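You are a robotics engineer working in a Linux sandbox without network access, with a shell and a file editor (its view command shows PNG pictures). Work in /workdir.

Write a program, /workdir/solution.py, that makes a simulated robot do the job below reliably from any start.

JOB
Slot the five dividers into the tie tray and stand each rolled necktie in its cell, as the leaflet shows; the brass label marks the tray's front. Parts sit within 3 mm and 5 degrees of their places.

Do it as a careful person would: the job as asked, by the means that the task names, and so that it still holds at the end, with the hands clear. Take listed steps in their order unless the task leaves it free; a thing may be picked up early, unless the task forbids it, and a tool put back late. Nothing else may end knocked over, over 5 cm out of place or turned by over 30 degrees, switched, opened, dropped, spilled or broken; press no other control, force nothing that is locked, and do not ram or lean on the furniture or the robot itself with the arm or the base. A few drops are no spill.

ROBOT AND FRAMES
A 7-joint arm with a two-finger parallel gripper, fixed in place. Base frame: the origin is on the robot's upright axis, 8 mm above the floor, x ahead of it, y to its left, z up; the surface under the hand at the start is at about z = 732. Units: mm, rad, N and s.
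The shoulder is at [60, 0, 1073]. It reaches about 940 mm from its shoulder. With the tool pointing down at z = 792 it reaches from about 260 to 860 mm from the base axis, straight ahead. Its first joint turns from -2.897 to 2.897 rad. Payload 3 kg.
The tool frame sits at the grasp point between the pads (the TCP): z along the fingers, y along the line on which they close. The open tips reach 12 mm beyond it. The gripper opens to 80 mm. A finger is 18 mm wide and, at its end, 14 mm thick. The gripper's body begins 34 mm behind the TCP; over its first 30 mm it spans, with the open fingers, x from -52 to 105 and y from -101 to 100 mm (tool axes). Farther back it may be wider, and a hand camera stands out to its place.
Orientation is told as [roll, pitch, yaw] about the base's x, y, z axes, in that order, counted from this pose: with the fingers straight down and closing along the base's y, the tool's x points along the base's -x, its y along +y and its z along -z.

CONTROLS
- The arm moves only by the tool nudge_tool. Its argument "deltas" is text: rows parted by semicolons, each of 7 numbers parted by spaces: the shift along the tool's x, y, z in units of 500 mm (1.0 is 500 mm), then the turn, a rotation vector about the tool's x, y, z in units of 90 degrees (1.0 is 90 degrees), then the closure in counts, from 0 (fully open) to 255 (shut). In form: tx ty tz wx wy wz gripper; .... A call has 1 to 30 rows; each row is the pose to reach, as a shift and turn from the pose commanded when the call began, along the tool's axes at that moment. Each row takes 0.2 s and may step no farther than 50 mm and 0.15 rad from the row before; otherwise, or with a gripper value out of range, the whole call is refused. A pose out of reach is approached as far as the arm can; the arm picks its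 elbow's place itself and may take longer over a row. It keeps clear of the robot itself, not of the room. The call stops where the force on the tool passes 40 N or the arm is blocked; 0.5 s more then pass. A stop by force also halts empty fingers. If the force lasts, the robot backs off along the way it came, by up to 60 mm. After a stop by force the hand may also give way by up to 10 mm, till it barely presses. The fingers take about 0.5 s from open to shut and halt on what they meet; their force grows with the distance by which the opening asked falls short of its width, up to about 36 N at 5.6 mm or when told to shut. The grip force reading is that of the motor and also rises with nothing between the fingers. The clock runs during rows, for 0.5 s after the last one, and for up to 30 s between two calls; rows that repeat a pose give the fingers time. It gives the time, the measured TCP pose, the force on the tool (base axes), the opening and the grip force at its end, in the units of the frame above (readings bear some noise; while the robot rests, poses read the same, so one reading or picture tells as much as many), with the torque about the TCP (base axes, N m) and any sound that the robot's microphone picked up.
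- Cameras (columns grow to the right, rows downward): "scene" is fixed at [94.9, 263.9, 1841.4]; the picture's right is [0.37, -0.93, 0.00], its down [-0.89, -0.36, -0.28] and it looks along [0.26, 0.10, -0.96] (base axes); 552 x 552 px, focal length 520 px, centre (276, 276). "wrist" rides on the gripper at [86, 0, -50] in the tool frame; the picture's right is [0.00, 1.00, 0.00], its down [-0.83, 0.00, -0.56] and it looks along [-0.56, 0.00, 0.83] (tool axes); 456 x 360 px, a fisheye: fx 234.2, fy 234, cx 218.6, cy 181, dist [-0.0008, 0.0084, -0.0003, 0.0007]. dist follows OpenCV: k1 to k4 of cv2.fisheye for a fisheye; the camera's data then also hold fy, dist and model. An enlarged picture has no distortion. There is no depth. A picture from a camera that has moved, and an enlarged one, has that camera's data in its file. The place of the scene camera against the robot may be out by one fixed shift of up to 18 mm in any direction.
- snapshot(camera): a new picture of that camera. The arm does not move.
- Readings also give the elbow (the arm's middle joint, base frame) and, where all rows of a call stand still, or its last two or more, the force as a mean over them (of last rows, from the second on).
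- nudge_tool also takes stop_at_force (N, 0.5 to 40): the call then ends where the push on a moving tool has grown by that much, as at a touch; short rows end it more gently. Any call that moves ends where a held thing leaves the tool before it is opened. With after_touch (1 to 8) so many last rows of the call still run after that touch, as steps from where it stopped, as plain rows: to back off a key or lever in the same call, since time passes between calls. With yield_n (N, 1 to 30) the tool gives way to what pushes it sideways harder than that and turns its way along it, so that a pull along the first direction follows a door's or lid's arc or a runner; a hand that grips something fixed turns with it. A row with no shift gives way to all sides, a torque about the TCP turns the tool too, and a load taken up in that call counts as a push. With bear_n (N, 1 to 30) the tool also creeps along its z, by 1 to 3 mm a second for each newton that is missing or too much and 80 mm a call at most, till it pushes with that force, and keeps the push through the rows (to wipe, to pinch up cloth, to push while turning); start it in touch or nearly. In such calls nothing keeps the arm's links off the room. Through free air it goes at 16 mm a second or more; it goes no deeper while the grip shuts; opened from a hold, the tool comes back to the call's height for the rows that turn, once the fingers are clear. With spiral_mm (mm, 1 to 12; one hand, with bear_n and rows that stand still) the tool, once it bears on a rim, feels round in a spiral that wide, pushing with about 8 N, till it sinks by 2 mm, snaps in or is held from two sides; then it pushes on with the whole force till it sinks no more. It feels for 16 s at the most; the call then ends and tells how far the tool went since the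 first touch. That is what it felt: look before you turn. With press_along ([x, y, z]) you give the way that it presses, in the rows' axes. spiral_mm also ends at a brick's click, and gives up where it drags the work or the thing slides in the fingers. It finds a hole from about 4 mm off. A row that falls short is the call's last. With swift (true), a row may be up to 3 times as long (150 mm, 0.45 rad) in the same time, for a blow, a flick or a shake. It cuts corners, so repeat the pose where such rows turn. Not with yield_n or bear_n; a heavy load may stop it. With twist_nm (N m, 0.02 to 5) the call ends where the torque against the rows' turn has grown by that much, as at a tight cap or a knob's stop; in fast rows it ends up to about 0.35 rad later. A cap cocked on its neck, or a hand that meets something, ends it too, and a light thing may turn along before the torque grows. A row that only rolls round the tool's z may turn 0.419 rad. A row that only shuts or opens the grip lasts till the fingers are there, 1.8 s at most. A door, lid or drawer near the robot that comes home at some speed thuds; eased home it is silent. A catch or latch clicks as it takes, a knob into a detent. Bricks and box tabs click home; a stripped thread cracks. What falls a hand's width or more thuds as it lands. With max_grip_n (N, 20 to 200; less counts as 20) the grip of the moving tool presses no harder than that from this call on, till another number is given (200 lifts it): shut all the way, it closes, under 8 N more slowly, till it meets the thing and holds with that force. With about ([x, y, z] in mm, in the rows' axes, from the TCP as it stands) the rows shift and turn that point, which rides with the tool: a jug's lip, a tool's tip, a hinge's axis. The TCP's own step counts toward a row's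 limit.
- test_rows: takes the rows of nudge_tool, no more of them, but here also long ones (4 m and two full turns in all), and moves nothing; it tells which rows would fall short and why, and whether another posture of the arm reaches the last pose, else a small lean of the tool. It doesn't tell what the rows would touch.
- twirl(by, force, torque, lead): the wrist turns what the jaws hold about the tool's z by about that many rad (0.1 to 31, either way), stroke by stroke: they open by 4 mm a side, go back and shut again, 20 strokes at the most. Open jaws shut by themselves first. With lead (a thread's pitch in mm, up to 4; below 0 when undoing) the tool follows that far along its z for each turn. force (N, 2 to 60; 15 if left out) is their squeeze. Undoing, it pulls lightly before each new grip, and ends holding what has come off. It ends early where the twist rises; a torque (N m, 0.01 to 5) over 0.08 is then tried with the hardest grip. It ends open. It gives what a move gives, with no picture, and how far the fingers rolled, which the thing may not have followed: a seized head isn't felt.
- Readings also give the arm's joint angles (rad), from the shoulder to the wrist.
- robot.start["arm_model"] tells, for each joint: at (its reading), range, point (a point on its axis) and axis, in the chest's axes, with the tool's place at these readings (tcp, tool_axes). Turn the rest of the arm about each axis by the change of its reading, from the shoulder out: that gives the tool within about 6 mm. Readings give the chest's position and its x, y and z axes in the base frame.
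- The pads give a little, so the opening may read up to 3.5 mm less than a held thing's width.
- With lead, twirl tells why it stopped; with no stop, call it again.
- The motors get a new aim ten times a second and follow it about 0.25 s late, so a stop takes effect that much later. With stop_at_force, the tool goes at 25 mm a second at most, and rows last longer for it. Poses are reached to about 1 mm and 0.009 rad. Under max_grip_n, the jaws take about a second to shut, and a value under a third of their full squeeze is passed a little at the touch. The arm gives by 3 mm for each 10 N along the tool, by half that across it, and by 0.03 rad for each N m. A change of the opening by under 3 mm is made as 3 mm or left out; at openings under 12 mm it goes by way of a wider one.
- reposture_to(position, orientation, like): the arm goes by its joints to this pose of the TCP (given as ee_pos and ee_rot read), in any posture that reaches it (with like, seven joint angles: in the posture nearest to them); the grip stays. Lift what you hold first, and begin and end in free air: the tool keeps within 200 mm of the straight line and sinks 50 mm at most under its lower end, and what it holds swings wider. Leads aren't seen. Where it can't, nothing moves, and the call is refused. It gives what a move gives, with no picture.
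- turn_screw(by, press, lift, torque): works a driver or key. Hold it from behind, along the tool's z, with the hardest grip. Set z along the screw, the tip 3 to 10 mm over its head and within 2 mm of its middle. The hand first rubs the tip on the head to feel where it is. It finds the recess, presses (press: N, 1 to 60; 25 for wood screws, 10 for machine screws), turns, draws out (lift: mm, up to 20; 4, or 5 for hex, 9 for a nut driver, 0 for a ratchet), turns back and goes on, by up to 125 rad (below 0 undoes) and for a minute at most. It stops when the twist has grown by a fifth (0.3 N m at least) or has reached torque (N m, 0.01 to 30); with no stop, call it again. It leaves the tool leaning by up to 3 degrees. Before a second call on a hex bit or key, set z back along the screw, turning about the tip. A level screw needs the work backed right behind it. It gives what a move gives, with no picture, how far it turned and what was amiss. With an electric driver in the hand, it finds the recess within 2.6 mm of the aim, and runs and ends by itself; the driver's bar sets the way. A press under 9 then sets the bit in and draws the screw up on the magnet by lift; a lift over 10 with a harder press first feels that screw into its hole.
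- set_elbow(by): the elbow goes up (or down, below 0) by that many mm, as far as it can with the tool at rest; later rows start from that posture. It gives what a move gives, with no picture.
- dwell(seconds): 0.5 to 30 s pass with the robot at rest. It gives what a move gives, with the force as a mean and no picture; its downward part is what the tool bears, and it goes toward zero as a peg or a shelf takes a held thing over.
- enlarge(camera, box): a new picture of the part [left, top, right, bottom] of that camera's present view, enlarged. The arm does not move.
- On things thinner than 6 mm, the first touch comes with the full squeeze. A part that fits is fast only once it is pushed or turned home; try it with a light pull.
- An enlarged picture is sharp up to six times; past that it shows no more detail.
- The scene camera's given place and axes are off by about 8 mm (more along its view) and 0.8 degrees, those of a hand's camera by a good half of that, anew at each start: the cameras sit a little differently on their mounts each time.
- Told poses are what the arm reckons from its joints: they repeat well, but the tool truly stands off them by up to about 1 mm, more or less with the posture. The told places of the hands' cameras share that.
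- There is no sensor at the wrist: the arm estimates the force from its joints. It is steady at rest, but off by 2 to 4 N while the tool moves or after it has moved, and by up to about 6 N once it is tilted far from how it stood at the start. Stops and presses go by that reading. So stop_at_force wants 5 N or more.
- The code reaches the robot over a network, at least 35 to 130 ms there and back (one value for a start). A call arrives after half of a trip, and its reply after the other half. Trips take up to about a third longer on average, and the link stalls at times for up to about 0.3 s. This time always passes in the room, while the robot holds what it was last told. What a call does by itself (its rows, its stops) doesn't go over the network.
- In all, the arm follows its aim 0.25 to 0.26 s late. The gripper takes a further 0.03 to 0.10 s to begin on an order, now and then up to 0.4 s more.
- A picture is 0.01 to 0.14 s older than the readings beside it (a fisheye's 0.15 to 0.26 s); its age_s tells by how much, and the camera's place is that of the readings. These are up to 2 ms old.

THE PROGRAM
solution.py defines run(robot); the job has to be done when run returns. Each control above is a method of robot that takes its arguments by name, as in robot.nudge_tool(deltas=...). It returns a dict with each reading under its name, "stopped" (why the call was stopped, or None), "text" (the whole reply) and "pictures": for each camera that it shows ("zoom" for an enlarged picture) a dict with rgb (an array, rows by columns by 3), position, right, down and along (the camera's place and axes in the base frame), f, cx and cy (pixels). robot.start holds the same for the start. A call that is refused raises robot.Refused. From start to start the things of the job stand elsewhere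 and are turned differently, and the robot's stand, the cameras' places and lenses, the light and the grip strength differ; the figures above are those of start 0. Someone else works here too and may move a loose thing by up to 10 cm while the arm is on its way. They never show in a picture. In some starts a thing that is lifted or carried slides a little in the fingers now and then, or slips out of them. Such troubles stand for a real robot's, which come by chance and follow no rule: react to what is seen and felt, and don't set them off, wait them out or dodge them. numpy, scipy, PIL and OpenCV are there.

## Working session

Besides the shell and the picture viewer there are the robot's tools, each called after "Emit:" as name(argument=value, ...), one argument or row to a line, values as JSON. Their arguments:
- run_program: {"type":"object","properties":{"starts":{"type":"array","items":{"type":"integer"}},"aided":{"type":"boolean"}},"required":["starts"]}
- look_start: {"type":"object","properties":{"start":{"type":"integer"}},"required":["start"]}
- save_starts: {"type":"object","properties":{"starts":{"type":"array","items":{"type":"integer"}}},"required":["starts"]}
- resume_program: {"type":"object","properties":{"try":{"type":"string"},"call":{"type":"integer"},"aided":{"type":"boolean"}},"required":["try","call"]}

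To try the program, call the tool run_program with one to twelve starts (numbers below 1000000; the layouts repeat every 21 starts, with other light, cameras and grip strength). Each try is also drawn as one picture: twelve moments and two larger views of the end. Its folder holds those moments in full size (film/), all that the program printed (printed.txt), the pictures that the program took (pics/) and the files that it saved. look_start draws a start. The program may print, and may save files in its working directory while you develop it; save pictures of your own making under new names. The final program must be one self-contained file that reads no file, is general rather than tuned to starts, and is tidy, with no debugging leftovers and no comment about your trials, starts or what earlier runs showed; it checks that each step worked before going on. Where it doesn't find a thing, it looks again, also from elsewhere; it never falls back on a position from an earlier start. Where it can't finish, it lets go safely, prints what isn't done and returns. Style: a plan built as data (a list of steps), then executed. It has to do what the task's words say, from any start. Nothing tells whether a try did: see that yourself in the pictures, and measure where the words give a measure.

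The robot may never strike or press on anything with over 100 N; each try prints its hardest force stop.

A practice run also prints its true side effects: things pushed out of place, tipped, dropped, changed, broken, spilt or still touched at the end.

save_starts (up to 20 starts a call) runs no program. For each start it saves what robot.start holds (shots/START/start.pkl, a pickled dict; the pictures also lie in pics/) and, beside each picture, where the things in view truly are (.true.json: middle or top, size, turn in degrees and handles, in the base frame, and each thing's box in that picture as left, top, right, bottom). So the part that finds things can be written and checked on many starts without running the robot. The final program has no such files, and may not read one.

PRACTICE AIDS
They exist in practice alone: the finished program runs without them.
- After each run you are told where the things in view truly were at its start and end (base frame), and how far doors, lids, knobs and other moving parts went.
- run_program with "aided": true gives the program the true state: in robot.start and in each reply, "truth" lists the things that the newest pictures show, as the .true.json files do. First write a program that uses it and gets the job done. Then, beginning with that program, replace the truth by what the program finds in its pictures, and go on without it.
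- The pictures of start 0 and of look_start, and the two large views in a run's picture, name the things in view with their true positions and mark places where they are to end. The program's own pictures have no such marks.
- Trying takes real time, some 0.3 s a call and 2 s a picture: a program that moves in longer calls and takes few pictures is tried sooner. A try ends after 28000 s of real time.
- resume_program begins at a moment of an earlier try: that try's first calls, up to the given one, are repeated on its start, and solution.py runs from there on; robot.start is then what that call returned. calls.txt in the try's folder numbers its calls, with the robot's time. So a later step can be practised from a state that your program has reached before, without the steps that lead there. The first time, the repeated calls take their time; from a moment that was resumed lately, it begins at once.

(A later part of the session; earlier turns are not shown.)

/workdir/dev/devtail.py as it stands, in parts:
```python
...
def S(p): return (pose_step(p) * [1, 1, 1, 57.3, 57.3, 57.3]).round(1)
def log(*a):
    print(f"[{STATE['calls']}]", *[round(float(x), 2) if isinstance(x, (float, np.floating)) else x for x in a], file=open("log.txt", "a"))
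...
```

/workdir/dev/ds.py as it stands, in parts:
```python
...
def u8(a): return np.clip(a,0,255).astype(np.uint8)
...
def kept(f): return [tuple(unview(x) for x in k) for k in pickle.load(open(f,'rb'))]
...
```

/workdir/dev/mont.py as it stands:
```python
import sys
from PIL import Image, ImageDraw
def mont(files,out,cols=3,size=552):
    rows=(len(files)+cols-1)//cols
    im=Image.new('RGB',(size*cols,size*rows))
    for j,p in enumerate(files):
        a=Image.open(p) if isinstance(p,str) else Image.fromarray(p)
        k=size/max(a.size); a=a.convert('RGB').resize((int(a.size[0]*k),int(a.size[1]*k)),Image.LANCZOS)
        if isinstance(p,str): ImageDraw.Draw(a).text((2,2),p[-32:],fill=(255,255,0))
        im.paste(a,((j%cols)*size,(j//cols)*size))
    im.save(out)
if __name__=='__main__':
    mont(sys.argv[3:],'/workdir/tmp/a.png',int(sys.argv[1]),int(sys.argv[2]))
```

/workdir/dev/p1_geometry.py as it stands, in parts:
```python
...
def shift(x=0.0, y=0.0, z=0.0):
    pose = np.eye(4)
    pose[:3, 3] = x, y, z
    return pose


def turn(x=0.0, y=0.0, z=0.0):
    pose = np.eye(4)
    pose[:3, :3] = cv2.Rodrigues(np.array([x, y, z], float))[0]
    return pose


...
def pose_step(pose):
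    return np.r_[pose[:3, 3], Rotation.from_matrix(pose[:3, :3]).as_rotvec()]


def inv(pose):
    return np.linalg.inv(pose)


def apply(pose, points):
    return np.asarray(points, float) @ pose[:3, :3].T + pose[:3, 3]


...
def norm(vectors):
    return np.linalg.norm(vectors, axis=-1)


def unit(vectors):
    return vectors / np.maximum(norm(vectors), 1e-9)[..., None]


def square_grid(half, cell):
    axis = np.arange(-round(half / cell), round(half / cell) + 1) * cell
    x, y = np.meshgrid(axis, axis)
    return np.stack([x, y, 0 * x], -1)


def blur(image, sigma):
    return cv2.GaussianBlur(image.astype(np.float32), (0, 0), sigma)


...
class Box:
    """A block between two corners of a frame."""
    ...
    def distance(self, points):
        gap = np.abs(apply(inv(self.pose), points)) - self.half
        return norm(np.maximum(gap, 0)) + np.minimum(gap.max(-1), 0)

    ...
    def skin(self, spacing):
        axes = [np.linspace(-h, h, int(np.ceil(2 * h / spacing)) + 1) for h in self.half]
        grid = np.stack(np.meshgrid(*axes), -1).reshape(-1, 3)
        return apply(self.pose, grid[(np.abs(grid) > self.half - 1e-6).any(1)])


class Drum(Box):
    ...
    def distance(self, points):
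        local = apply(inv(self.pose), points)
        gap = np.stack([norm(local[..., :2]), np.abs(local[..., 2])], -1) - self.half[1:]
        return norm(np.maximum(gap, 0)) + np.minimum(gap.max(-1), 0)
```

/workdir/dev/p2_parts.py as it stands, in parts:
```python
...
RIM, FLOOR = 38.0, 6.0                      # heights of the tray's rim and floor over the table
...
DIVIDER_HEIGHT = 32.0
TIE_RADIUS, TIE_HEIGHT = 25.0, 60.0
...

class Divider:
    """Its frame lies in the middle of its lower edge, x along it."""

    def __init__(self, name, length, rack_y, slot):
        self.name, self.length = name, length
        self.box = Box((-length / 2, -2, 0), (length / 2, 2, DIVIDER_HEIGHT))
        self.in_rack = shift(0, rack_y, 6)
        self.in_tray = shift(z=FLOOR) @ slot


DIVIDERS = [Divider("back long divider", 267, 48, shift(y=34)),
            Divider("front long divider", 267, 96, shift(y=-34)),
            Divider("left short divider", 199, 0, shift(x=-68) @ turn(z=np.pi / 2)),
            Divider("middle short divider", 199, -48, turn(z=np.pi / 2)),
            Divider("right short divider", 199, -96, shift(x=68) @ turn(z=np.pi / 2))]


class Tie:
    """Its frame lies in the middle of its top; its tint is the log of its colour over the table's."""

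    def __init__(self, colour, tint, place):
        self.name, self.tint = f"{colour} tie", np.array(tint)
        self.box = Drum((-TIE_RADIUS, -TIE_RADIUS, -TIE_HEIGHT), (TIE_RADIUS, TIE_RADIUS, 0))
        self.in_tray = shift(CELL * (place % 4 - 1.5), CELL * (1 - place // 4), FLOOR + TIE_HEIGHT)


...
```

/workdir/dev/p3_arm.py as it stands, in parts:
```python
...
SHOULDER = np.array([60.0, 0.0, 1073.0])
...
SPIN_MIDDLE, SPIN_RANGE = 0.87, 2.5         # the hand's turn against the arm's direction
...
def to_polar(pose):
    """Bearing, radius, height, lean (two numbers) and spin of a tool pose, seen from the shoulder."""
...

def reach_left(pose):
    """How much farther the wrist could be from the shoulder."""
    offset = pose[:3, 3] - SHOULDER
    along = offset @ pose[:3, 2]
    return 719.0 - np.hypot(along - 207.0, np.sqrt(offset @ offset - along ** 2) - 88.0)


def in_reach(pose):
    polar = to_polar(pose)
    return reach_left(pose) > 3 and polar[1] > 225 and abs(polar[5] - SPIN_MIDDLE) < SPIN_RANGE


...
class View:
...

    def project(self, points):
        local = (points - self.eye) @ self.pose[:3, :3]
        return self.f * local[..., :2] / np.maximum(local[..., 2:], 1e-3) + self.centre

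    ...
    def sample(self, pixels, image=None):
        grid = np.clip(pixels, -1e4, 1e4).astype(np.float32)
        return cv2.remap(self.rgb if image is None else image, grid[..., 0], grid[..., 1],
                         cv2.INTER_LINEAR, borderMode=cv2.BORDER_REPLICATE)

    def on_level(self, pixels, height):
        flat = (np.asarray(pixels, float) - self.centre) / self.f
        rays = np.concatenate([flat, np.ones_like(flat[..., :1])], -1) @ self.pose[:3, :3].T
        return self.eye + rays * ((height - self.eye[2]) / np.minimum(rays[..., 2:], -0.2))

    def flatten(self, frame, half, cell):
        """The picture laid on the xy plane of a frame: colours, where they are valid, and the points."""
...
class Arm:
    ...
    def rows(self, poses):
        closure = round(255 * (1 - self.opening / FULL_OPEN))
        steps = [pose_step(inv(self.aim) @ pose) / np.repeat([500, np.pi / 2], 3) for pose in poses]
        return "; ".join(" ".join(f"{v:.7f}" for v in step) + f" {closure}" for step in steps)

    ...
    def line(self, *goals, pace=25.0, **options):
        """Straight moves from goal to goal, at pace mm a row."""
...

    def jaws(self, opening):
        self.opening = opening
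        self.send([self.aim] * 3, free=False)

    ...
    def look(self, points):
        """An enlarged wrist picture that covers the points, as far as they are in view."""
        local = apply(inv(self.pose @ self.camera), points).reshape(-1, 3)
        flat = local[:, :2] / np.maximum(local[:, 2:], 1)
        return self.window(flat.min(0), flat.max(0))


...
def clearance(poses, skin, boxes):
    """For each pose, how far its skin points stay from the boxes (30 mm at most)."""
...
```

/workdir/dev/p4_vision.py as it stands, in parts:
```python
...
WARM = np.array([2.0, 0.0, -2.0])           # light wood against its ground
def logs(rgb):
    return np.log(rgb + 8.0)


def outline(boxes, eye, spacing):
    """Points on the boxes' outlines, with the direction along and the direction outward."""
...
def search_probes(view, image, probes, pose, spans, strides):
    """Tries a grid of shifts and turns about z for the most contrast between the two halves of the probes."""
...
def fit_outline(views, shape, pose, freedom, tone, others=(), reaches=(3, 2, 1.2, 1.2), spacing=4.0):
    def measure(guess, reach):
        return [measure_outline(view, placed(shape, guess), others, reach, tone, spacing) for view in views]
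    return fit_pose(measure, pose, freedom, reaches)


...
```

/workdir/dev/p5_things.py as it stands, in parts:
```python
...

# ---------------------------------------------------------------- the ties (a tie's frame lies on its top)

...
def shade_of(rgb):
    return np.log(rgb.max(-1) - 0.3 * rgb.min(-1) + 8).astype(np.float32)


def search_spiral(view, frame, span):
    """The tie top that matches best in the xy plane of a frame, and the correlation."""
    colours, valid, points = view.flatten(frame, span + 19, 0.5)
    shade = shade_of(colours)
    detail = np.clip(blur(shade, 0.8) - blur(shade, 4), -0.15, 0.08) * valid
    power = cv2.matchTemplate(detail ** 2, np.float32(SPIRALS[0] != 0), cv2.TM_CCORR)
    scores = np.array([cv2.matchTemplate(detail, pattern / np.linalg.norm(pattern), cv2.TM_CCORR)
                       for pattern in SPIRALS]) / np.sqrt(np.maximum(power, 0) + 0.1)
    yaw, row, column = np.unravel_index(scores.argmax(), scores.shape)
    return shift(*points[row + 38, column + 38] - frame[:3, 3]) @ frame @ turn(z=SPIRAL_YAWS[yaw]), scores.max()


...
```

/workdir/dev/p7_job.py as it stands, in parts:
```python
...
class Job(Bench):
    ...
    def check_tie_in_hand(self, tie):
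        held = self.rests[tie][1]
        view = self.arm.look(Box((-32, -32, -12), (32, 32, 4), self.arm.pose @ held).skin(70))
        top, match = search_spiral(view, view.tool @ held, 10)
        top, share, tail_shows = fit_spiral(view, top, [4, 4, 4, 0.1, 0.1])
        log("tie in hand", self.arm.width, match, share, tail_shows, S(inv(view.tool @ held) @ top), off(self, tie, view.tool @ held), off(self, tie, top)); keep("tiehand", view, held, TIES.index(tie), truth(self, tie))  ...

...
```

View /workdir/tmp/a.png

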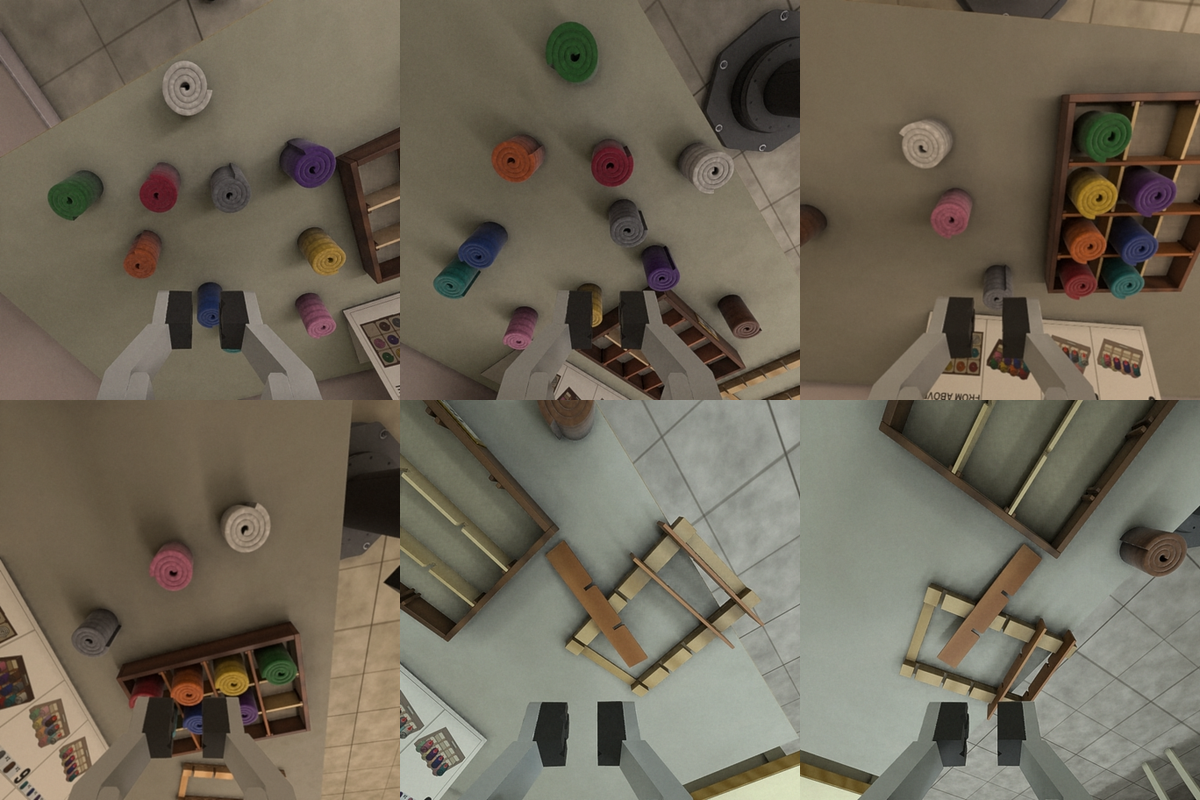

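```bash
cd /workdir
grep -h "tie in hand" runs/018_start7/log.txt runs/018_start1/log.txt | sed 's/ERR.*//' | awk '{printf "%s", $0; if (NR%3==0) print ""; else printf " | "}' | sed 's/tie in hand//g; s/True//g; s/  */ /g' | cut -c1-230; grep style runs/018_start4/log.txt | head -7;  grep style runs/018_start9/log.txt | tail -7; python3 -c "
import cv2; print(cv2.__version__, hasattr(cv2,'createLineSegmentDetector'))"
```

```text
[191] 49.5 0.67 0.93 [ 0.3 0.2 -1.1 0.7 -0.8 -1.7] | [195] 49.5 0.66 0.93 [ 0.3 0.2 -1.1 0.6 -0.8 -2.1] | [198] 49.5 0.67 0.94 [ 0.4 0.2 -1.1 0.8 -0.9 -2.1] 
[243] 49.5 0.53 0.58 [ 2.4 -2.5 0. 1.1 1.2 -171.5] | [248] 49.5 0.57 0.68 [-0.4 -0.3 -0.6 0.3 0.3 0. ] | [251] 49.5 0.57 0.67 [-0.4 -0.3 -0.6 0.2 0.2 0. ] 
[263] 49.5 0.53 0.74 [ 0.6 0.1 -0.4 0.1 0.5 0.4] | [268] 49.5 0.6 0.71 [ 0.2 -0.1 -0.5 0.2 0.2 0. ] | [271] 49.5 0.63 0.71 [ 0.5 -0.1 -0.3 0.3 0.2 0.9] 
[283] 49.5 0.55 0.77 [ 0.1 -0.1 -0.5 0.4 0.7 -0. ] | [288] 49.5 0.6 0.73 [-0.1 -0.2 -0.6 0.5 0.3 -0. ] | [291] 49.5 0.63 0.71 [-0.2 -0.2 -0.6 0.3 0.4 0.4] 
[303] 49.9 0.59 0.76 [-0.6 0.5 -0.6 0.4 0.4 0.9] | [308] 49.9 0.61 0.76 [-0.6 0.2 -0.6 0.4 0.4 0. ] | [311] 49.9 0.62 0.79 [-0.7 0.3 -0.5 0.3 0.2 0. ] 
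[323] 49.5 0.55 0.68 [-0.2 0. -0.4 0.2 -0.4 -2.6] | [328] 49.5 0.53 0.67 [-0.1 -0.1 -0.4 0.3 -0.4 -3.4] | [331] 49.5 0.58 0.68 [ -0.1 -0.3 -0.3 0.1 -0.6 -24.5] 
[343] 49.5 0.45 0.78 [ 0.5 0.1 -0.2 1.2 -0.6 1.7] | [348] 49.5 0.57 0.78 [-0.9 -0.8 -0.8 0. 0.2 0.8] | [351] 49.5 0.68 0.75 [-1. -0.9 -0.9 0.1 0.4 1.2] 
[363] 49.5 0.56 0.75 [ 0. -0.2 -0.5 0.3 0.3 1.2] | [368] 49.5 0.62 0.77 [-0.5 -0.4 -0.7 0.3 0.4 1.2] | [394] 49.5 0.63 0.78 [-0.2 -0.3 -0.6 0.3 0.1 1.7] 
[397] 49.5 0.69 0.78 [-0.3 -0.3 -0.6 0.4 0.1 1.7] | [409] 49.5 0.57 0.71 [ 0.1 -0.2 -0.7 0. 0.5 0.8] | [462] 49.5 0.67 0.77 [-0.7 -0.6 -0.6 -0.1 0.1 1.7] 
[467] 49.5 0.64 0.74 [-0.9 -0.7 -0.8 0.2 0.3 1.7] | [470] 49.5 0.66 0.82 [-0.7 -0.6 -0.7 -0. 0.3 3.8] | [482] 49.9 0.49 0.75 [ 0.1 0.1 -0.5 -0.7 0.5 0.9] 
[487] 49.9 0.65 0.8 [ 0. -0.1 -0.5 0.2 0.3 -0. ] | [490] 49.9 0.64 0.79 [ 0. -0.1 -0.6 0.4 0. 0.4] | [502] 49.5 0.68 0.67 [-0.5 0.5 -1.1 0.4 0.1 -2.6] 
[507] 49.5 0.58 0.68 [-0.2 0. -0.8 0.2 -0.4 -3.5] | [510] 49.5 0.66 0.66 [-0.3 0.2 -0.9 0.1 -0.3 -3. ] | [522] 49.5 0.59 0.77 [ 0.4 0.2 -0.6 0.7 0. 1.2] - -
[561] 49.5 0.59 0.78 [ 0.9 0.6 -0.5 0.5 -0.3 1.7] - - | [566] 49.5 0.67 0.74 [ 0. -0. -0.9 -0.3 0.3 0.8] - - | [569] 49.5 0.69 0.73 [ 0.1 -0.1 -0.9 -0.2 0.4 0.8] - -
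[188] 50.0 0.61 0.8 [ 0.2 -0.1 -0.2 -0.1 0.1 -1.7] | [286] 49.7 0.64 0.76 [ 1. 0.5 -0.3 -0.1 -0.1 -2.5] | 
[424] style (0, 0, 12) -inf
[424] style (0.2, 0, 12) -inf
[424] style (0.4, 0, 12) -inf
[424] style (0.6, 0, 11) -inf
[424] style (0.75, 3, 9) -12.4
[424] style (0.8, 9, 7) -9.94
[424] style (0.8, 14, 6) -5.28
[294] style (0, 0, 12) -inf
[294] style (0.2, 0, 12) -inf
[294] style (0.4, 0, 12) -inf
[294] style (0.6, 0, 11) -inf
[294] style (0.75, 3, 9) -3.85
[294] style (0.8, 9, 7) -4.59
[294] style (0.8, 14, 6) -4.98
4.12.0 True
```

```bash
cd /workdir; cat > tmp/v1.py <<'E'
exec(open('dev/ds.py').read())
ims=[]
for s in (1,3,6,9):
    K=[k for k in kept(f'runs/018_start{s}/data.pkl') if k[0]=='hand']
    for i in (0,1,2,6,7,8): ims.append(u8(K[i][1].rgb))
mont(ims,'tmp/a.png',6,190); print(K[0][1].f)
E
python3 tmp/v1.py
```

```text
985.7
```

View /workdir/tmp/a.png

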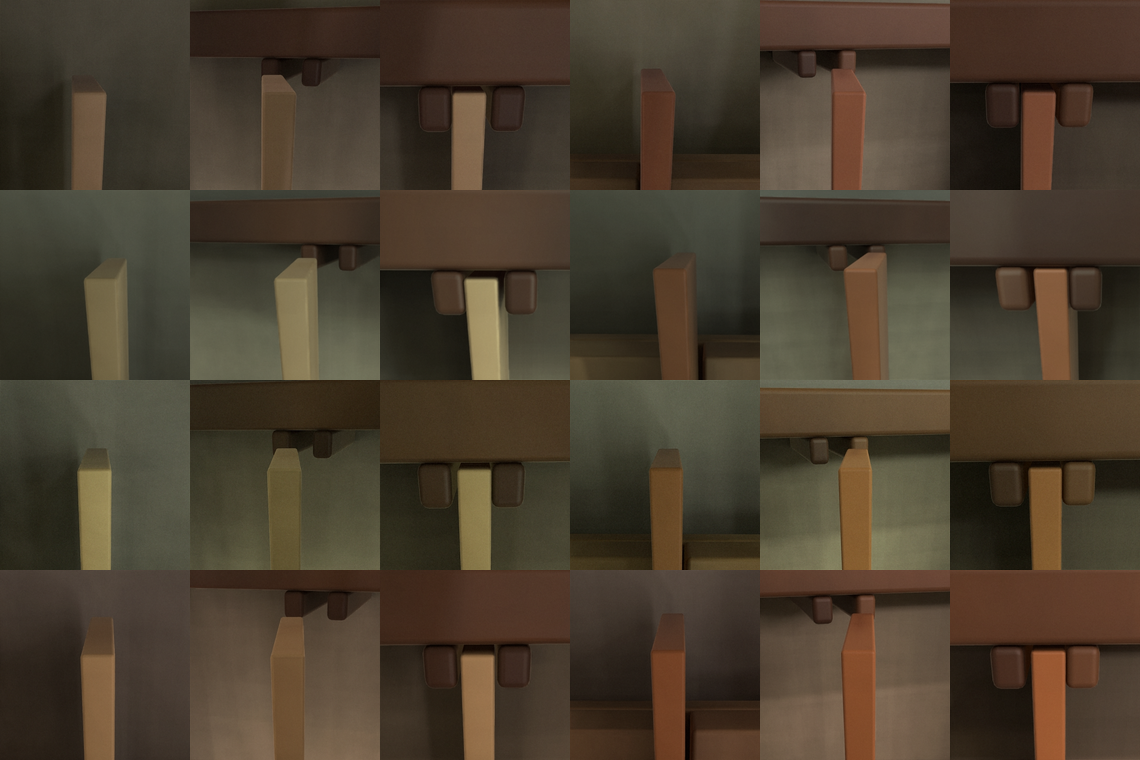

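```bash
cd /workdir; cat > tmp/t10.py <<'E'
exec(open('dev/ds.py').read())
def edge_depth(view, top):
    """How far below a frame on it the upper edge of a divider lies, from how wide it looks."""
    across = np.linspace(-3, 3, 241)
    probes = apply(top, np.stack(np.meshgrid(np.linspace(-3, 3, 25), across, [0]), -1)[:, :, 0])
    change = norm(ndimage.gaussian_filter1d(logs(view.sample(view.project(probes)).mean(1)), 3, axis=0, order=1))
    def edge(c):
        e=(c > max(0.0025, 3*np.median(c[:40]))) & (c == ndimage.maximum_filter1d(c, 21)); e[:45]=False
        return e.argmax()*0.025
    width = edge(change[120:]) + edge(change[120::-1])
    return apply(inv(top), view.eye)[2] * (4 / max(width,1) - 1)
for s in range(1,13):
    K=[k for k in kept(f'runs/018_start{s}/data.pkl') if k[0]=='hand']
    for j,x in ((1,7),(2,58)):
        print(s,j,np.array([edge_depth(k[j],k[j].tool@k[3]@shift(x-DIVIDERS[k[4]].length/2,0,32)) for k in K]).round(1))
E
python3 tmp/t10.py
```

```text
1 1 [-2.4 -1.5 -2.7 -0.9 -0.9 -2.4 -2.2  2.8 -2.5 -2.3  3.2 -2.3  2.5 -0.3 -2.6]
1 2 [-2.4 -2.7  4.  -1.8 -2.1  4.4 -2.  -2.2 10.9 10.6 11.  -1.7 -2.3 -2.  -1.7]
2 1 [ 2.4 15.5 -1.3 -1.3 -0.3 -0.9 -1.8  4.1 -1.5 -1.5  3.8 -1.5  3.8  0.3 -1.2]
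2 2 [-1.3 -1.6 -1.3 -1.3 -1.3  4.9  8.5 -1.2 -0.9 10.3 -1.2 -0.9 -1.5 -1.2 -1.2]
3 1 [ 3.9  2.6 -0.5  3.9  1.7 -0.5  0.8 -0.3  1.4  0.6 -0.5  1.1  3.9  0.8 -0.8]
3 2 [ 2.9 -6.5 -6.5  3.2 -6.3 -6.3 -0.3  0.   1.7 -0.3 -0.3  1.7 -0.3 15.6 -0.5]
4 1 [ 1.8  6.7  1.2  1.5 -0.3  0.6  1.8  4.7  0.6  1.5  4.7  0.9 -1.1  4.4 -1.1]
4 2 [-0.3 -0.3  4.5 -6.4  5.2  4.2 -0.3  0.  -3.9 -6.8  0.6 -4.6 -0.3 -0.3 -0.6]
5 1 [-3.2 10.3 -2.5 -1.8  0.3 -1.8  3.6 -0.5 -1.7 -2.2  3.3 -1.7 18.2  0.  -2. ]
5 2 [-2.3 -2.  -2.  -1.8 -1.8 -1.8 -1.9 -1.7 -1.5 -1.7  2.4 11.4 -1.5 -1.5 -1.7]
6 1 [-1.2 -0.6 -1.5 -0.9 -1.8 -1.2 -1.4  3.8 -0.9 -1.7  3.2 -1.4 -1.5 -0.6 -1.7]
6 2 [-1.8  9.6  4.8 -1.2 -1.5 -1.5 -1.4 -1.4 -1.1 -1.7 -1.7 -1.7 -1.7 -1.7 -1.7]
7 1 [ 4.   1.4  0.6  3.9  4.3 -0.3  1.4 10.7  0.3  1.4  0.8  1.7  4.5  1.1 -0.5]
7 2 [ 3.6 -5.4  4.   3.3  3.6  3.9 -5.   0.3 -5.   0.5  0.3 -5.2  0.3  0.3 -5.5]
8 1 [ -8.9  -0.8   1.1 -10.5  -0.8   1.1  19.5]
8 2 [-3.7 -0.3  0.  -4.   4.  -0.3 -0.5]
9 1 [-1.3  0.6 -1.3 -0.9  4.6 -0.6 -1.5 -0.3 -1.5 -1.5 -0.3 -1.2 -1.8 -0.3 -1.2]
9 2 [-1.6 -1.6 -1.6 -1.3 -1.3 -1.3 -1.8 -1.5 -1.2 -1.5 -1.5 -1.5  3.8 -1.5 -1.5]
10 1 [-0.7]
10 2 [-0.7]
11 1 [-2.6  2.6  2.6 -2.6  4.  -2.9 -2.4 11.9 -3.2  7.4  0.9 -3.1  4.3  1.3 -2.6]
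11 2 [-2.4 -2.1 -2.1 -2.3 -2.1 -2.3 -2.1 -2.6 -2.4 -2.6 -2.6 -2.6 -2.6 -2.6 -2.3]
12 1 [-1.   0.5 -1.2 -1.2  0.5 -1.  -1.2 -0.3 -0.7 -1.  -0.5 -1.2  2.4 -0.7 -1.4]
12 2 [-1.  -1.  -1.  -1.  -1.2 -1.  -1.  -1.  -1.2 -1.  -0.7 -1.  -1.7 -1.7 -1.4]
```

```bash
cd /workdir; cat > tmp/t10.py <<'E'
exec(open('dev/ds.py').read())
def edge_profile(view, top):
    probes = apply(top, np.stack(np.meshgrid(np.linspace(-3, 3, 25), np.linspace(-3.5, 3.5, 281), [0]), -1)[:, :, 0])
    change = norm(ndimage.gaussian_filter1d(logs(view.sample(view.project(probes)).mean(1)), 2, axis=0, order=1))
    change=np.sqrt(change)
    return unit(change-change.mean())
D=np.arange(-8,15,.25)
for s in range(1,13):
    K=[k for k in kept(f'runs/018_start{s}/data.pkl') if k[0]=='hand']
    for j,x in ((1,7),(2,58)):
        out=[]
        for i,k in enumerate(K):
            if i%3==0:continue
            def top(k,dz):
                t=k[j].tool@k[3]@shift(x-DIVIDERS[k[4]].length/2,0,32); e=apply(inv(t),k[j].eye)
                return t@shift(-dz*e[0]/e[2],0,-dz)
            r=K[i-i%3]; ref=edge_profile(r[j],top(r,0))
            sc=[ref@edge_profile(k[j],top(k,d)) for d in D]
            out.append(f"{D[np.argmax(sc)]:.1f}/{sc[32]:.2f}")
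        print(s,j,*out)
E
python3 tmp/t10.py
```

```text
1 1 1.0/0.68 0.0/0.88 -0.5/0.72 -0.2/0.82 -0.5/0.67 -0.5/0.85 -0.2/0.67 -0.2/0.85 0.5/0.80 -0.2/0.85
1 2 0.2/0.95 0.0/0.97 -0.5/0.94 -0.2/0.92 -0.8/0.80 -0.5/0.75 -0.5/0.86 -0.2/0.81 0.0/0.96 0.0/0.83
2 1 0.2/0.76 -0.2/0.83 -0.2/0.84 0.0/0.86 0.2/0.83 0.2/0.91 0.2/0.84 0.2/0.89 0.8/0.81 0.2/0.86
2 2 -0.5/0.89 -0.2/0.92 -0.2/0.96 -0.2/0.93 0.2/0.93 0.5/0.83 0.5/0.93 0.5/0.86 0.2/0.96 0.5/0.83
3 1 1.0/0.75 0.0/0.93 0.5/0.85 0.0/0.93 1.0/0.58 0.8/0.79 1.0/0.53 0.8/0.75 1.0/0.65 0.2/0.89
3 2 0.2/0.96 0.0/0.95 0.0/0.97 0.2/0.95 0.8/0.73 0.8/0.73 0.8/0.81 0.5/0.77 0.2/0.96 0.2/0.86
4 1 0.2/0.83 0.0/0.97 0.0/0.84 0.0/0.92 0.2/0.88 -0.2/0.94 0.5/0.80 0.0/0.94 0.5/0.78 0.2/0.88
4 2 0.0/0.96 0.0/0.96 0.0/0.96 0.0/0.97 0.2/0.93 0.0/0.75 0.2/0.95 0.0/0.78 0.2/0.96 0.2/0.77
5 1 0.8/0.64 0.2/0.92 0.8/0.59 0.2/0.93 1.2/0.56 0.8/0.71 0.8/0.64 0.2/0.81 0.8/0.72 0.0/0.78
5 2 0.0/0.94 0.0/0.95 0.0/0.98 0.0/0.99 0.8/0.84 0.5/0.73 0.2/0.94 0.2/0.78 0.2/0.96 0.0/0.79
6 1 -0.2/0.83 -0.2/0.94 -0.2/0.85 -0.2/0.95 -1.0/0.73 -1.5/0.68 0.8/0.86 0.2/0.93 1.0/0.87 0.0/0.90
6 2 -0.2/0.95 0.0/0.96 -0.2/0.96 -0.2/0.96 0.0/0.96 0.2/0.84 0.0/0.96 0.2/0.87 0.0/0.96 0.0/0.86
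7 1 0.2/0.81 0.5/0.80 0.2/0.83 -0.5/0.86 0.8/0.68 0.8/0.78 0.5/0.75 -0.2/0.91 0.5/0.65 0.0/0.88
7 2 0.0/0.94 0.2/0.93 0.0/0.92 0.0/0.94 0.0/0.93 0.2/0.80 0.0/0.95 0.0/0.86 0.0/0.96 0.0/0.85
8 1 0.0/0.76 -0.2/0.89 0.2/0.73 -0.2/0.87
8 2 0.0/0.93 0.0/0.95 0.0/0.94 0.0/0.95
9 1 1.0/0.81 0.0/0.96 0.5/0.84 0.0/0.96 1.0/0.68 0.2/0.80 -0.2/0.65 -0.2/0.75 1.2/0.66 0.2/0.67
9 2 -0.2/0.98 -0.2/0.97 -0.2/0.95 -0.2/0.97 0.2/0.94 0.2/0.84 -0.8/0.82 -0.5/0.79 0.2/0.98 0.0/0.85
10 1
10 2
11 1 0.5/0.81 0.5/0.87 0.8/0.76 0.0/0.91 -1.0/0.67 -2.0/0.52 1.0/0.67 0.0/0.93 1.2/0.73 0.8/0.84
11 2 0.2/0.96 0.2/0.97 0.2/0.94 0.2/0.96 -0.5/0.94 -0.2/0.85 0.0/0.97 0.0/0.78 0.0/0.97 0.2/0.82
12 1 1.0/0.81 0.0/0.96 0.8/0.83 0.2/0.94 0.5/0.81 0.5/0.83 0.5/0.78 0.0/0.81 0.8/0.80 0.5/0.82
12 2 0.0/0.96 0.0/0.97 0.0/0.98 0.2/0.97 0.0/0.97 0.2/0.86 0.2/0.98 0.0/0.88 0.0/0.98 0.2/0.84
```

```bash
cd /workdir
python3 - <<'E'
p='dev/p3_arm.py'; s=open(p).read()
a=s.index('def reach_left'); b=s.index('def in_reach')
s=s[:a]+'''def wrist_of(pose):
    """Where the forearm ends: behind the tool and set off toward the shoulder."""
    along, back = pose[:3, 2], SHOULDER - pose[:3, 3]
    return pose[:3, 3] - 207.0 * along + 88.0 * unit(back - (back @ along) * along)


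def reach_left(pose):
    return 719.0 - norm(wrist_of(pose) - SHOULDER)


'''+s[b:]
s=s.replace('''def in_reach(pose):
    polar = to_polar(pose)
    return reach_left(pose) > 3 and polar[1] > 225 and abs(polar[5] - SPIN_MIDDLE) < SPIN_RANGE''','''def in_reach(pose, spare=0.0):
    polar = to_polar(pose)
    return reach_left(pose) > 3 and polar[1] > 225 and abs(polar[5] - SPIN_MIDDLE) < SPIN_RANGE - spare''')
s=s.replace('''        grid = np.clip(pixels, -1e4, 1e4).astype(np.float32)
        return cv2.remap(self.rgb if image is None else image, grid[..., 0], grid[..., 1],
                         cv2.INTER_LINEAR, borderMode=cv2.BORDER_REPLICATE)
''','''        grids = np.array_split(np.clip(pixels, -1e4, 1e4).astype(np.float32), len(pixels) // 30000 + 1)
        return np.concatenate([cv2.remap(self.rgb if image is None else image, grid, None, cv2.INTER_LINEAR,
                                         borderMode=cv2.BORDER_REPLICATE) for grid in grids])
''')
s=s.replace('''    def project(self, points):''','''    @functools.cached_property
    def soft(self):
        return blur(logs(self.rgb), 0.8)

    def project(self, points):''')
s=s.replace('''        steps = [pose_step(inv(self.aim) @ pose) / np.repeat([500, np.pi / 2], 3) for pose in poses]
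        return''','''        steps = np.array([pose_step(inv(self.aim) @ pose) for pose in poses])
        for before, rotation in zip(steps[:, 3:], steps[1:, 3:]):
            rotation += unit(rotation) * 2 * np.pi * round((before - rotation) @ unit(rotation) / (2 * np.pi))
        steps /= np.repeat([500, np.pi / 2], 3)
        return''')
s=s.replace('''    def jaws(self''','''    def raise_elbow(self):
        """Turns of the hand swing the elbow aside; this brings it back over the arm's line."""
        wrist, elbow = wrist_of(self.pose) - SHOULDER, self.reading["elbow"] - SHOULDER
        if abs(elbow @ unit(np.cross(wrist, [0, 0, 1]))) > 60:
            before = self.reading  #dev
            self.reading = self.robot.set_elbow(by=300)
            log("  elbow", before["joint angles"], self.reading["joint angles"], self.reading["clock"] - before["clock"], S(inv(self.aim) @ self.pose))  #dev

    def jaws(self''')
open(p,'w').write(s)

p='dev/p2_parts.py'; s=open(p).read()
a=s.index('class Divider'); b=s.index('class Tie')
s=s[:a]+'''class Divider:
    """Its frame lies in the middle of its lower edge, x along it."""

    def __init__(self, name, rack_y, slot):
        self.name = f"{name} divider"
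        self.length, self.notches = ((267, [(-68, 0, 24), (0, 0, 24), (68, 0, 24)]) if "long" in name
                                     else (199, [(-34, 0, 8), (34, 0, 8)]))
        self.box = Box((-self.length / 2, -2, 0), (self.length / 2, 2, DIVIDER_HEIGHT))
        self.in_rack = shift(0, rack_y, 6)
        self.in_tray = shift(z=FLOOR) @ slot


DIVIDERS = [Divider("back long", 48, shift(y=34)),
            Divider("front long", 96, shift(y=-34)),
            Divider("left short", 0, shift(x=-68) @ turn(z=np.pi / 2)),
            Divider("middle short", -48, turn(z=np.pi / 2)),
            Divider("right short", -96, shift(x=68) @ turn(z=np.pi / 2))]


'''+s[b:]
open(p,'w').write(s)

p='dev/p5_things.py'; s=open(p).read()
s=s.replace('''# ---------------------------------------------------------------- the ties (a''','''# ---------------------------------------------------------------- a divider's upper edge, seen from close by

def find_end(view, end, span):
    """Moves a frame on the end of a divider's upper edge (x along the edge) to where that end is seen."""
    marks = np.linspace(-1, 1, 8)
    probes = [probe for out in (-0.6, 0.6) for mark in marks
              for probe in ((6 + 4 * mark, -2 - out, 0), (6 + 4 * mark, 2 + out, 0), (-out, mark, 0))]
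    image = blur(logs(view.rgb) @ (WARM / 2 + 0.3), 0.4 * view.f / norm(end[:3, 3] - view.eye))
    return search_probes(view, image, probes, end, (span, 7, 0, 0), (0.25, 0.25, 1, 1))


def edge_profile(view, spot, lower=0.0):
    """The pattern of edges across a divider's upper edge, supposing it lay lower than a frame on it."""
    eye = apply(inv(spot), view.eye)
    strip = np.stack(np.meshgrid(np.linspace(-3, 3, 25), np.linspace(-3.5, 3.5, 281), 0), -1)[:, :, 0]
    colours = view.sample(view.project(apply(spot, strip - lower * eye / eye[2]))).mean(1)
    change = np.sqrt(norm(ndimage.gaussian_filter1d(logs(colours), 2, axis=0, order=1)))
    return unit(change - change.mean())


def divider_has_slid(before, after, spot):
    """Compares two pictures of a spot (in the tool frame) on a held divider, by how wide its edge looks."""
    depths = np.arange(-10, 16, 0.5)
    matches = np.dot([edge_profile(after, after.tool @ spot, depth) for depth in depths],
                     edge_profile(before, before.tool @ spot))
    log("  slid?", depths[matches.argmax()], matches.max())  #dev
    return abs(depths[matches.argmax()]) > 2 or matches.max() < 0.3


# ---------------------------------------------------------------- the ties (a''')
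s=s.replace('''    colours, valid, points = view.flatten(frame, span + 19, 0.5)
    shade = shade_of(colours)
    detail = np.clip(blur(shade, 0.8) - blur(shade, 4), -0.15, 0.08) * valid
''','''    detail, points = detail_of(view, frame, span + 19)
''')
s=s.replace('''def search_spiral(''','''def detail_of(view, frame, half):
    colours, valid, points = view.flatten(frame, half, 0.5)
    shade = shade_of(colours)
    return np.clip(blur(shade, 0.8) - blur(shade, 4), -0.15, 0.08) * valid, points


def tie_has_slid(before, after, top):
    """Compares two pictures of a held tie's top (in the tool frame)."""
    one, other = (unit(detail_of(view, view.tool @ top, 14)[0].ravel()) for view in (before, after))
    log("  slid?", one @ other)  #dev
    return one @ other < 0.3


def search_spiral(''')
open(p,'w').write(s)
E
cat > dev/p5b_strays.py <<'E'
# ---------------------------------------------------------------- parts that have fallen, in any pose

def likeness(colours, colour):
    """How well log colours fit a thing's own, in light or shade."""
    gap = colours - colour
    light = gap.mean(-1)
    hue_spread = 0.12 + 0.2 * norm(colour - colour.mean())
    return np.exp(-0.5 * ((norm(gap - light[..., None]) / hue_spread) ** 2 + (light / 0.7) ** 2))


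def border_score(view, inner, outer, colour):
    """For rows of point pairs: how surely the inner ones lie on a thing of that colour and the outer ones beside it."""
    inner, outer = view.project(inner), view.project(outer)
    own, beside = view.sample(inner, view.soft), view.sample(outer, view.soft)
    return (likeness(own, colour) * np.tanh(3 * norm(own - beside)) * view.inside(inner) * view.inside(outer)).mean(1)


def tie_score(views, centres, axes, colour, depth):
    angles = np.r_[(np.arange(16) + 0.5) * np.pi / 8, [0, np.pi] * 3][:, None]
    heights = np.r_[np.sign(np.sin(angles[:16, 0])), np.repeat([-0.6, 0, 0.6], 2)][:, None] * TIE_HEIGHT / 2
    centres, axes, score = centres[:, None], axes[:, None], 0
    for view in views:
        ray = unit(centres - view.eye)
        side = unit(np.cross(axes, ray))
        out = np.cos(angles) * side + np.sin(angles) * np.cross(ray, side)
        border = centres + heights * axes + 23 * unit(out - (out * axes).sum(-1, keepdims=True) * axes)
        score += border_score(view, border - depth * out, border + depth * out, colour)
    return score / len(views)


def find_fallen_tie(views, tie, colour, middle, span, others):
    """The likeliest pose of a tie within a span round a point of the table, either end up, and its score."""
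    grid = (square_grid(span, 8)[:, :, None] + np.outer(np.arange(24, 100, 8), [0, 0, 1]) + middle).reshape(-1, 3)
    grid = grid[np.min([box.distance(grid) for box in others], axis=0) > 17]
    scores = sum(tie_score([view], grid, unit(grid - view.eye + 1), colour, np.array([2, 20])) for view in views)
    chance, best = np.random.default_rng(0), (np.eye(4), 0.0)
    for _ in range(5):
        start = grid[scores.argmax()]
        scores[norm(grid - start) < 30] = 0
        centres, axes = np.tile(start, (40, 1)), np.zeros((40, 3))
        for spread, swing, depth in ((7, 1, 7), (4, 0.25, 6), (3, 0.15, 5), (2, 0.1, 4), (1.5, 0.06, 3), (1, 0.04, 3)):
            centres = np.repeat(centres, 50, 0) + spread * chance.normal(size=(2000, 3))
            axes = unit(np.repeat(axes, 50, 0) + swing * chance.normal(size=(2000, 3)))
            free = np.min([box.distance(centres) for box in others] + [centres[:, 2] - middle[2]], axis=0) > 21
            fits = tie_score(views, centres, axes, colour, np.array([depth, depth])) * free
            centres, axes = centres[np.argsort(-fits)[:40]], axes[np.argsort(-fits)[:40]]
        axis = np.linalg.svd(axes)[2][0]
        upright = turn(*Rotation.align_vectors([axis * np.sign(axis[2])], [[0, 0, 1]])[0].as_rotvec())
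        log("   tie guess", start, centres.mean(0), axis, fits.max())  #dev
        if fits.max() > best[1]:
            best = shift(*centres.mean(0)) @ upright @ inv(tie.box.pose), fits.max()
    return best


def straight_edges(views, colour, table):
    """Long edges of that colour in the first view, placed in space by the other views; the surest first."""
    top, found = views[0], []
    heights = table + np.array(list(itertools.product(np.arange(1, 85, 1.5), repeat=2)))
    shares = np.linspace(0.05, 0.95, 10)[:, None]
    for tone in (np.full(3, 0.6), WARM):
        image = np.clip(128 + 70 * (top.soft - colour) @ tone, 0, 255).astype(np.uint8)
        segments = cv2.createLineSegmentDetector().detect(image)[0]
        for pixels in [] if segments is None else segments.reshape(-1, 2, 2):
            ends = top.on_level(pixels, heights[..., None])
            ends = ends[np.abs(unit(ends[:, 1] - ends[:, 0])[:, 2]) < 0.6]
            points = ends[:, :1] + shares * (ends[:, 1:] - ends[:, :1])
            for side in (-2, 2) if norm(ends[0, 1] - ends[0, 0]) > 40 else ():
                out = side * unit(np.cross(ends[:, 1:] - ends[:, :1], [0, 0, 1]))
                if border_score(top, (points - out)[:1], (points + out)[:1], colour)[0] > 0.2:
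                    scores = sum(border_score(view, points - out, points + out, colour) for view in views)
                    found.append((scores.max(), ends[scores.argmax()]))
    return [ends for _, ends in sorted(found, key=lambda edge: -edge[0])]


def divider_score(views, divider, poses, colour, depth):
    half, poses = divider.length / 2, np.array(poses)
    inner, outer = (np.array([(x, 0, z) for x in np.linspace(8 - half, half - 8, 12) for z in (-out, 32 + out)]
                             + [(side * (half + out), 0, z) for side in (-1, 1) for z in (6, 13, 19, 26)])
                    @ poses[:, :3, :3].transpose(0, 2, 1) + poses[:, None, :3, 3] for out in (-depth, depth))
    return np.mean([border_score(view, inner, outer, colour) for view in views], axis=0)


def find_fallen_divider(views, divider, colour, table, others, slots):
    """The likeliest pose of a divider, lying anyhow or standing in one of the slots, and its score."""
    families = [[slot @ shift(x) for x in np.arange(-60, 61, 2)] for slot in slots]
    edges = [ends for ends in straight_edges(views, colour, table)
             if min(box.distance(np.linspace(*ends, 5)[1:4]).max() for box in others) > 1.5]
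    for first, last in edges[:16]:
        frame = shift(*(first + last) / 2) @ turn(*Rotation.align_vectors([last - first], [[1, 0, 0]])[0].as_rotvec())
        play = abs(divider.length - norm(last - first)) / 2 + 4
        rolls = [frame @ turn(x=roll) for roll in np.arange(0, 2 * np.pi, 0.1)]
        families.append(np.concatenate([rolls @ shift(x) for x in np.arange(-play, play, 4)]))
    best = np.eye(4), 0.0
    for poses in families:
        scores = divider_score(views, divider, poses, colour, 3)
        if scores.max() > max(0.15, 0.8 * best[1]):
            pose, share = fit_outline(views, [divider.box], poses[scores.argmax()], [5, 5, 5, 0.2, 0.05, 0.05], None, others)
            score = share * divider_score(views, divider, [pose], colour, 3)[0]
            log("   divider guess", S(pose), scores.max(), share, score, clearance([pose], divider.box.skin(8) * [1, 0, 1], others)[0])  #dev
            inside = np.min([box.distance(apply(pose, divider.box.skin(8) * [1, 0, 1])) for box in others], axis=0) < 0
            if score > best[1] and inside.mean() < 0.2:
                best = pose, score
    notches = np.array(divider.notches)[:, None] + np.outer([-4, 0, 4], [0, 0, 1])
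    ways = [best[0], best[0] @ shift(z=DIVIDER_HEIGHT) @ turn(x=np.pi)]
    cuts = [np.mean([border_score(view, apply(way, notches + [x, 0, 0]), apply(way, notches), colour)
                     for view in views for x in (-7, 7)]) for way in ways]
    log("   notches", cuts)  #dev
    return ways[np.argmax(cuts)], best[1]


E
python3 - <<'E'
p='/workdir/dev/p5b_strays.py'; s=open(p).read()
s=s.replace("def tie_score(views, centres, axes, colour, depth):\n","def tie_score(views, centres, axes, colour, within, beyond):\n    \"\"\"Scores guesses at a tie by points so far within and beyond its outline.\"\"\"\n").replace("border - depth * out, border + depth * out","border - within * out, border + beyond * out").replace("np.array([2, 20])","2, 20").replace("np.array([depth, depth])","depth, depth")
open(p,'w').write(s)
E
ls dev/p[0-9]*.py
```

```text
dev/p1_geometry.py
dev/p2_parts.py
dev/p3_arm.py
dev/p4_vision.py
dev/p5_things.py
dev/p5b_strays.py
dev/p6_bench.py
dev/p7_job.py
```

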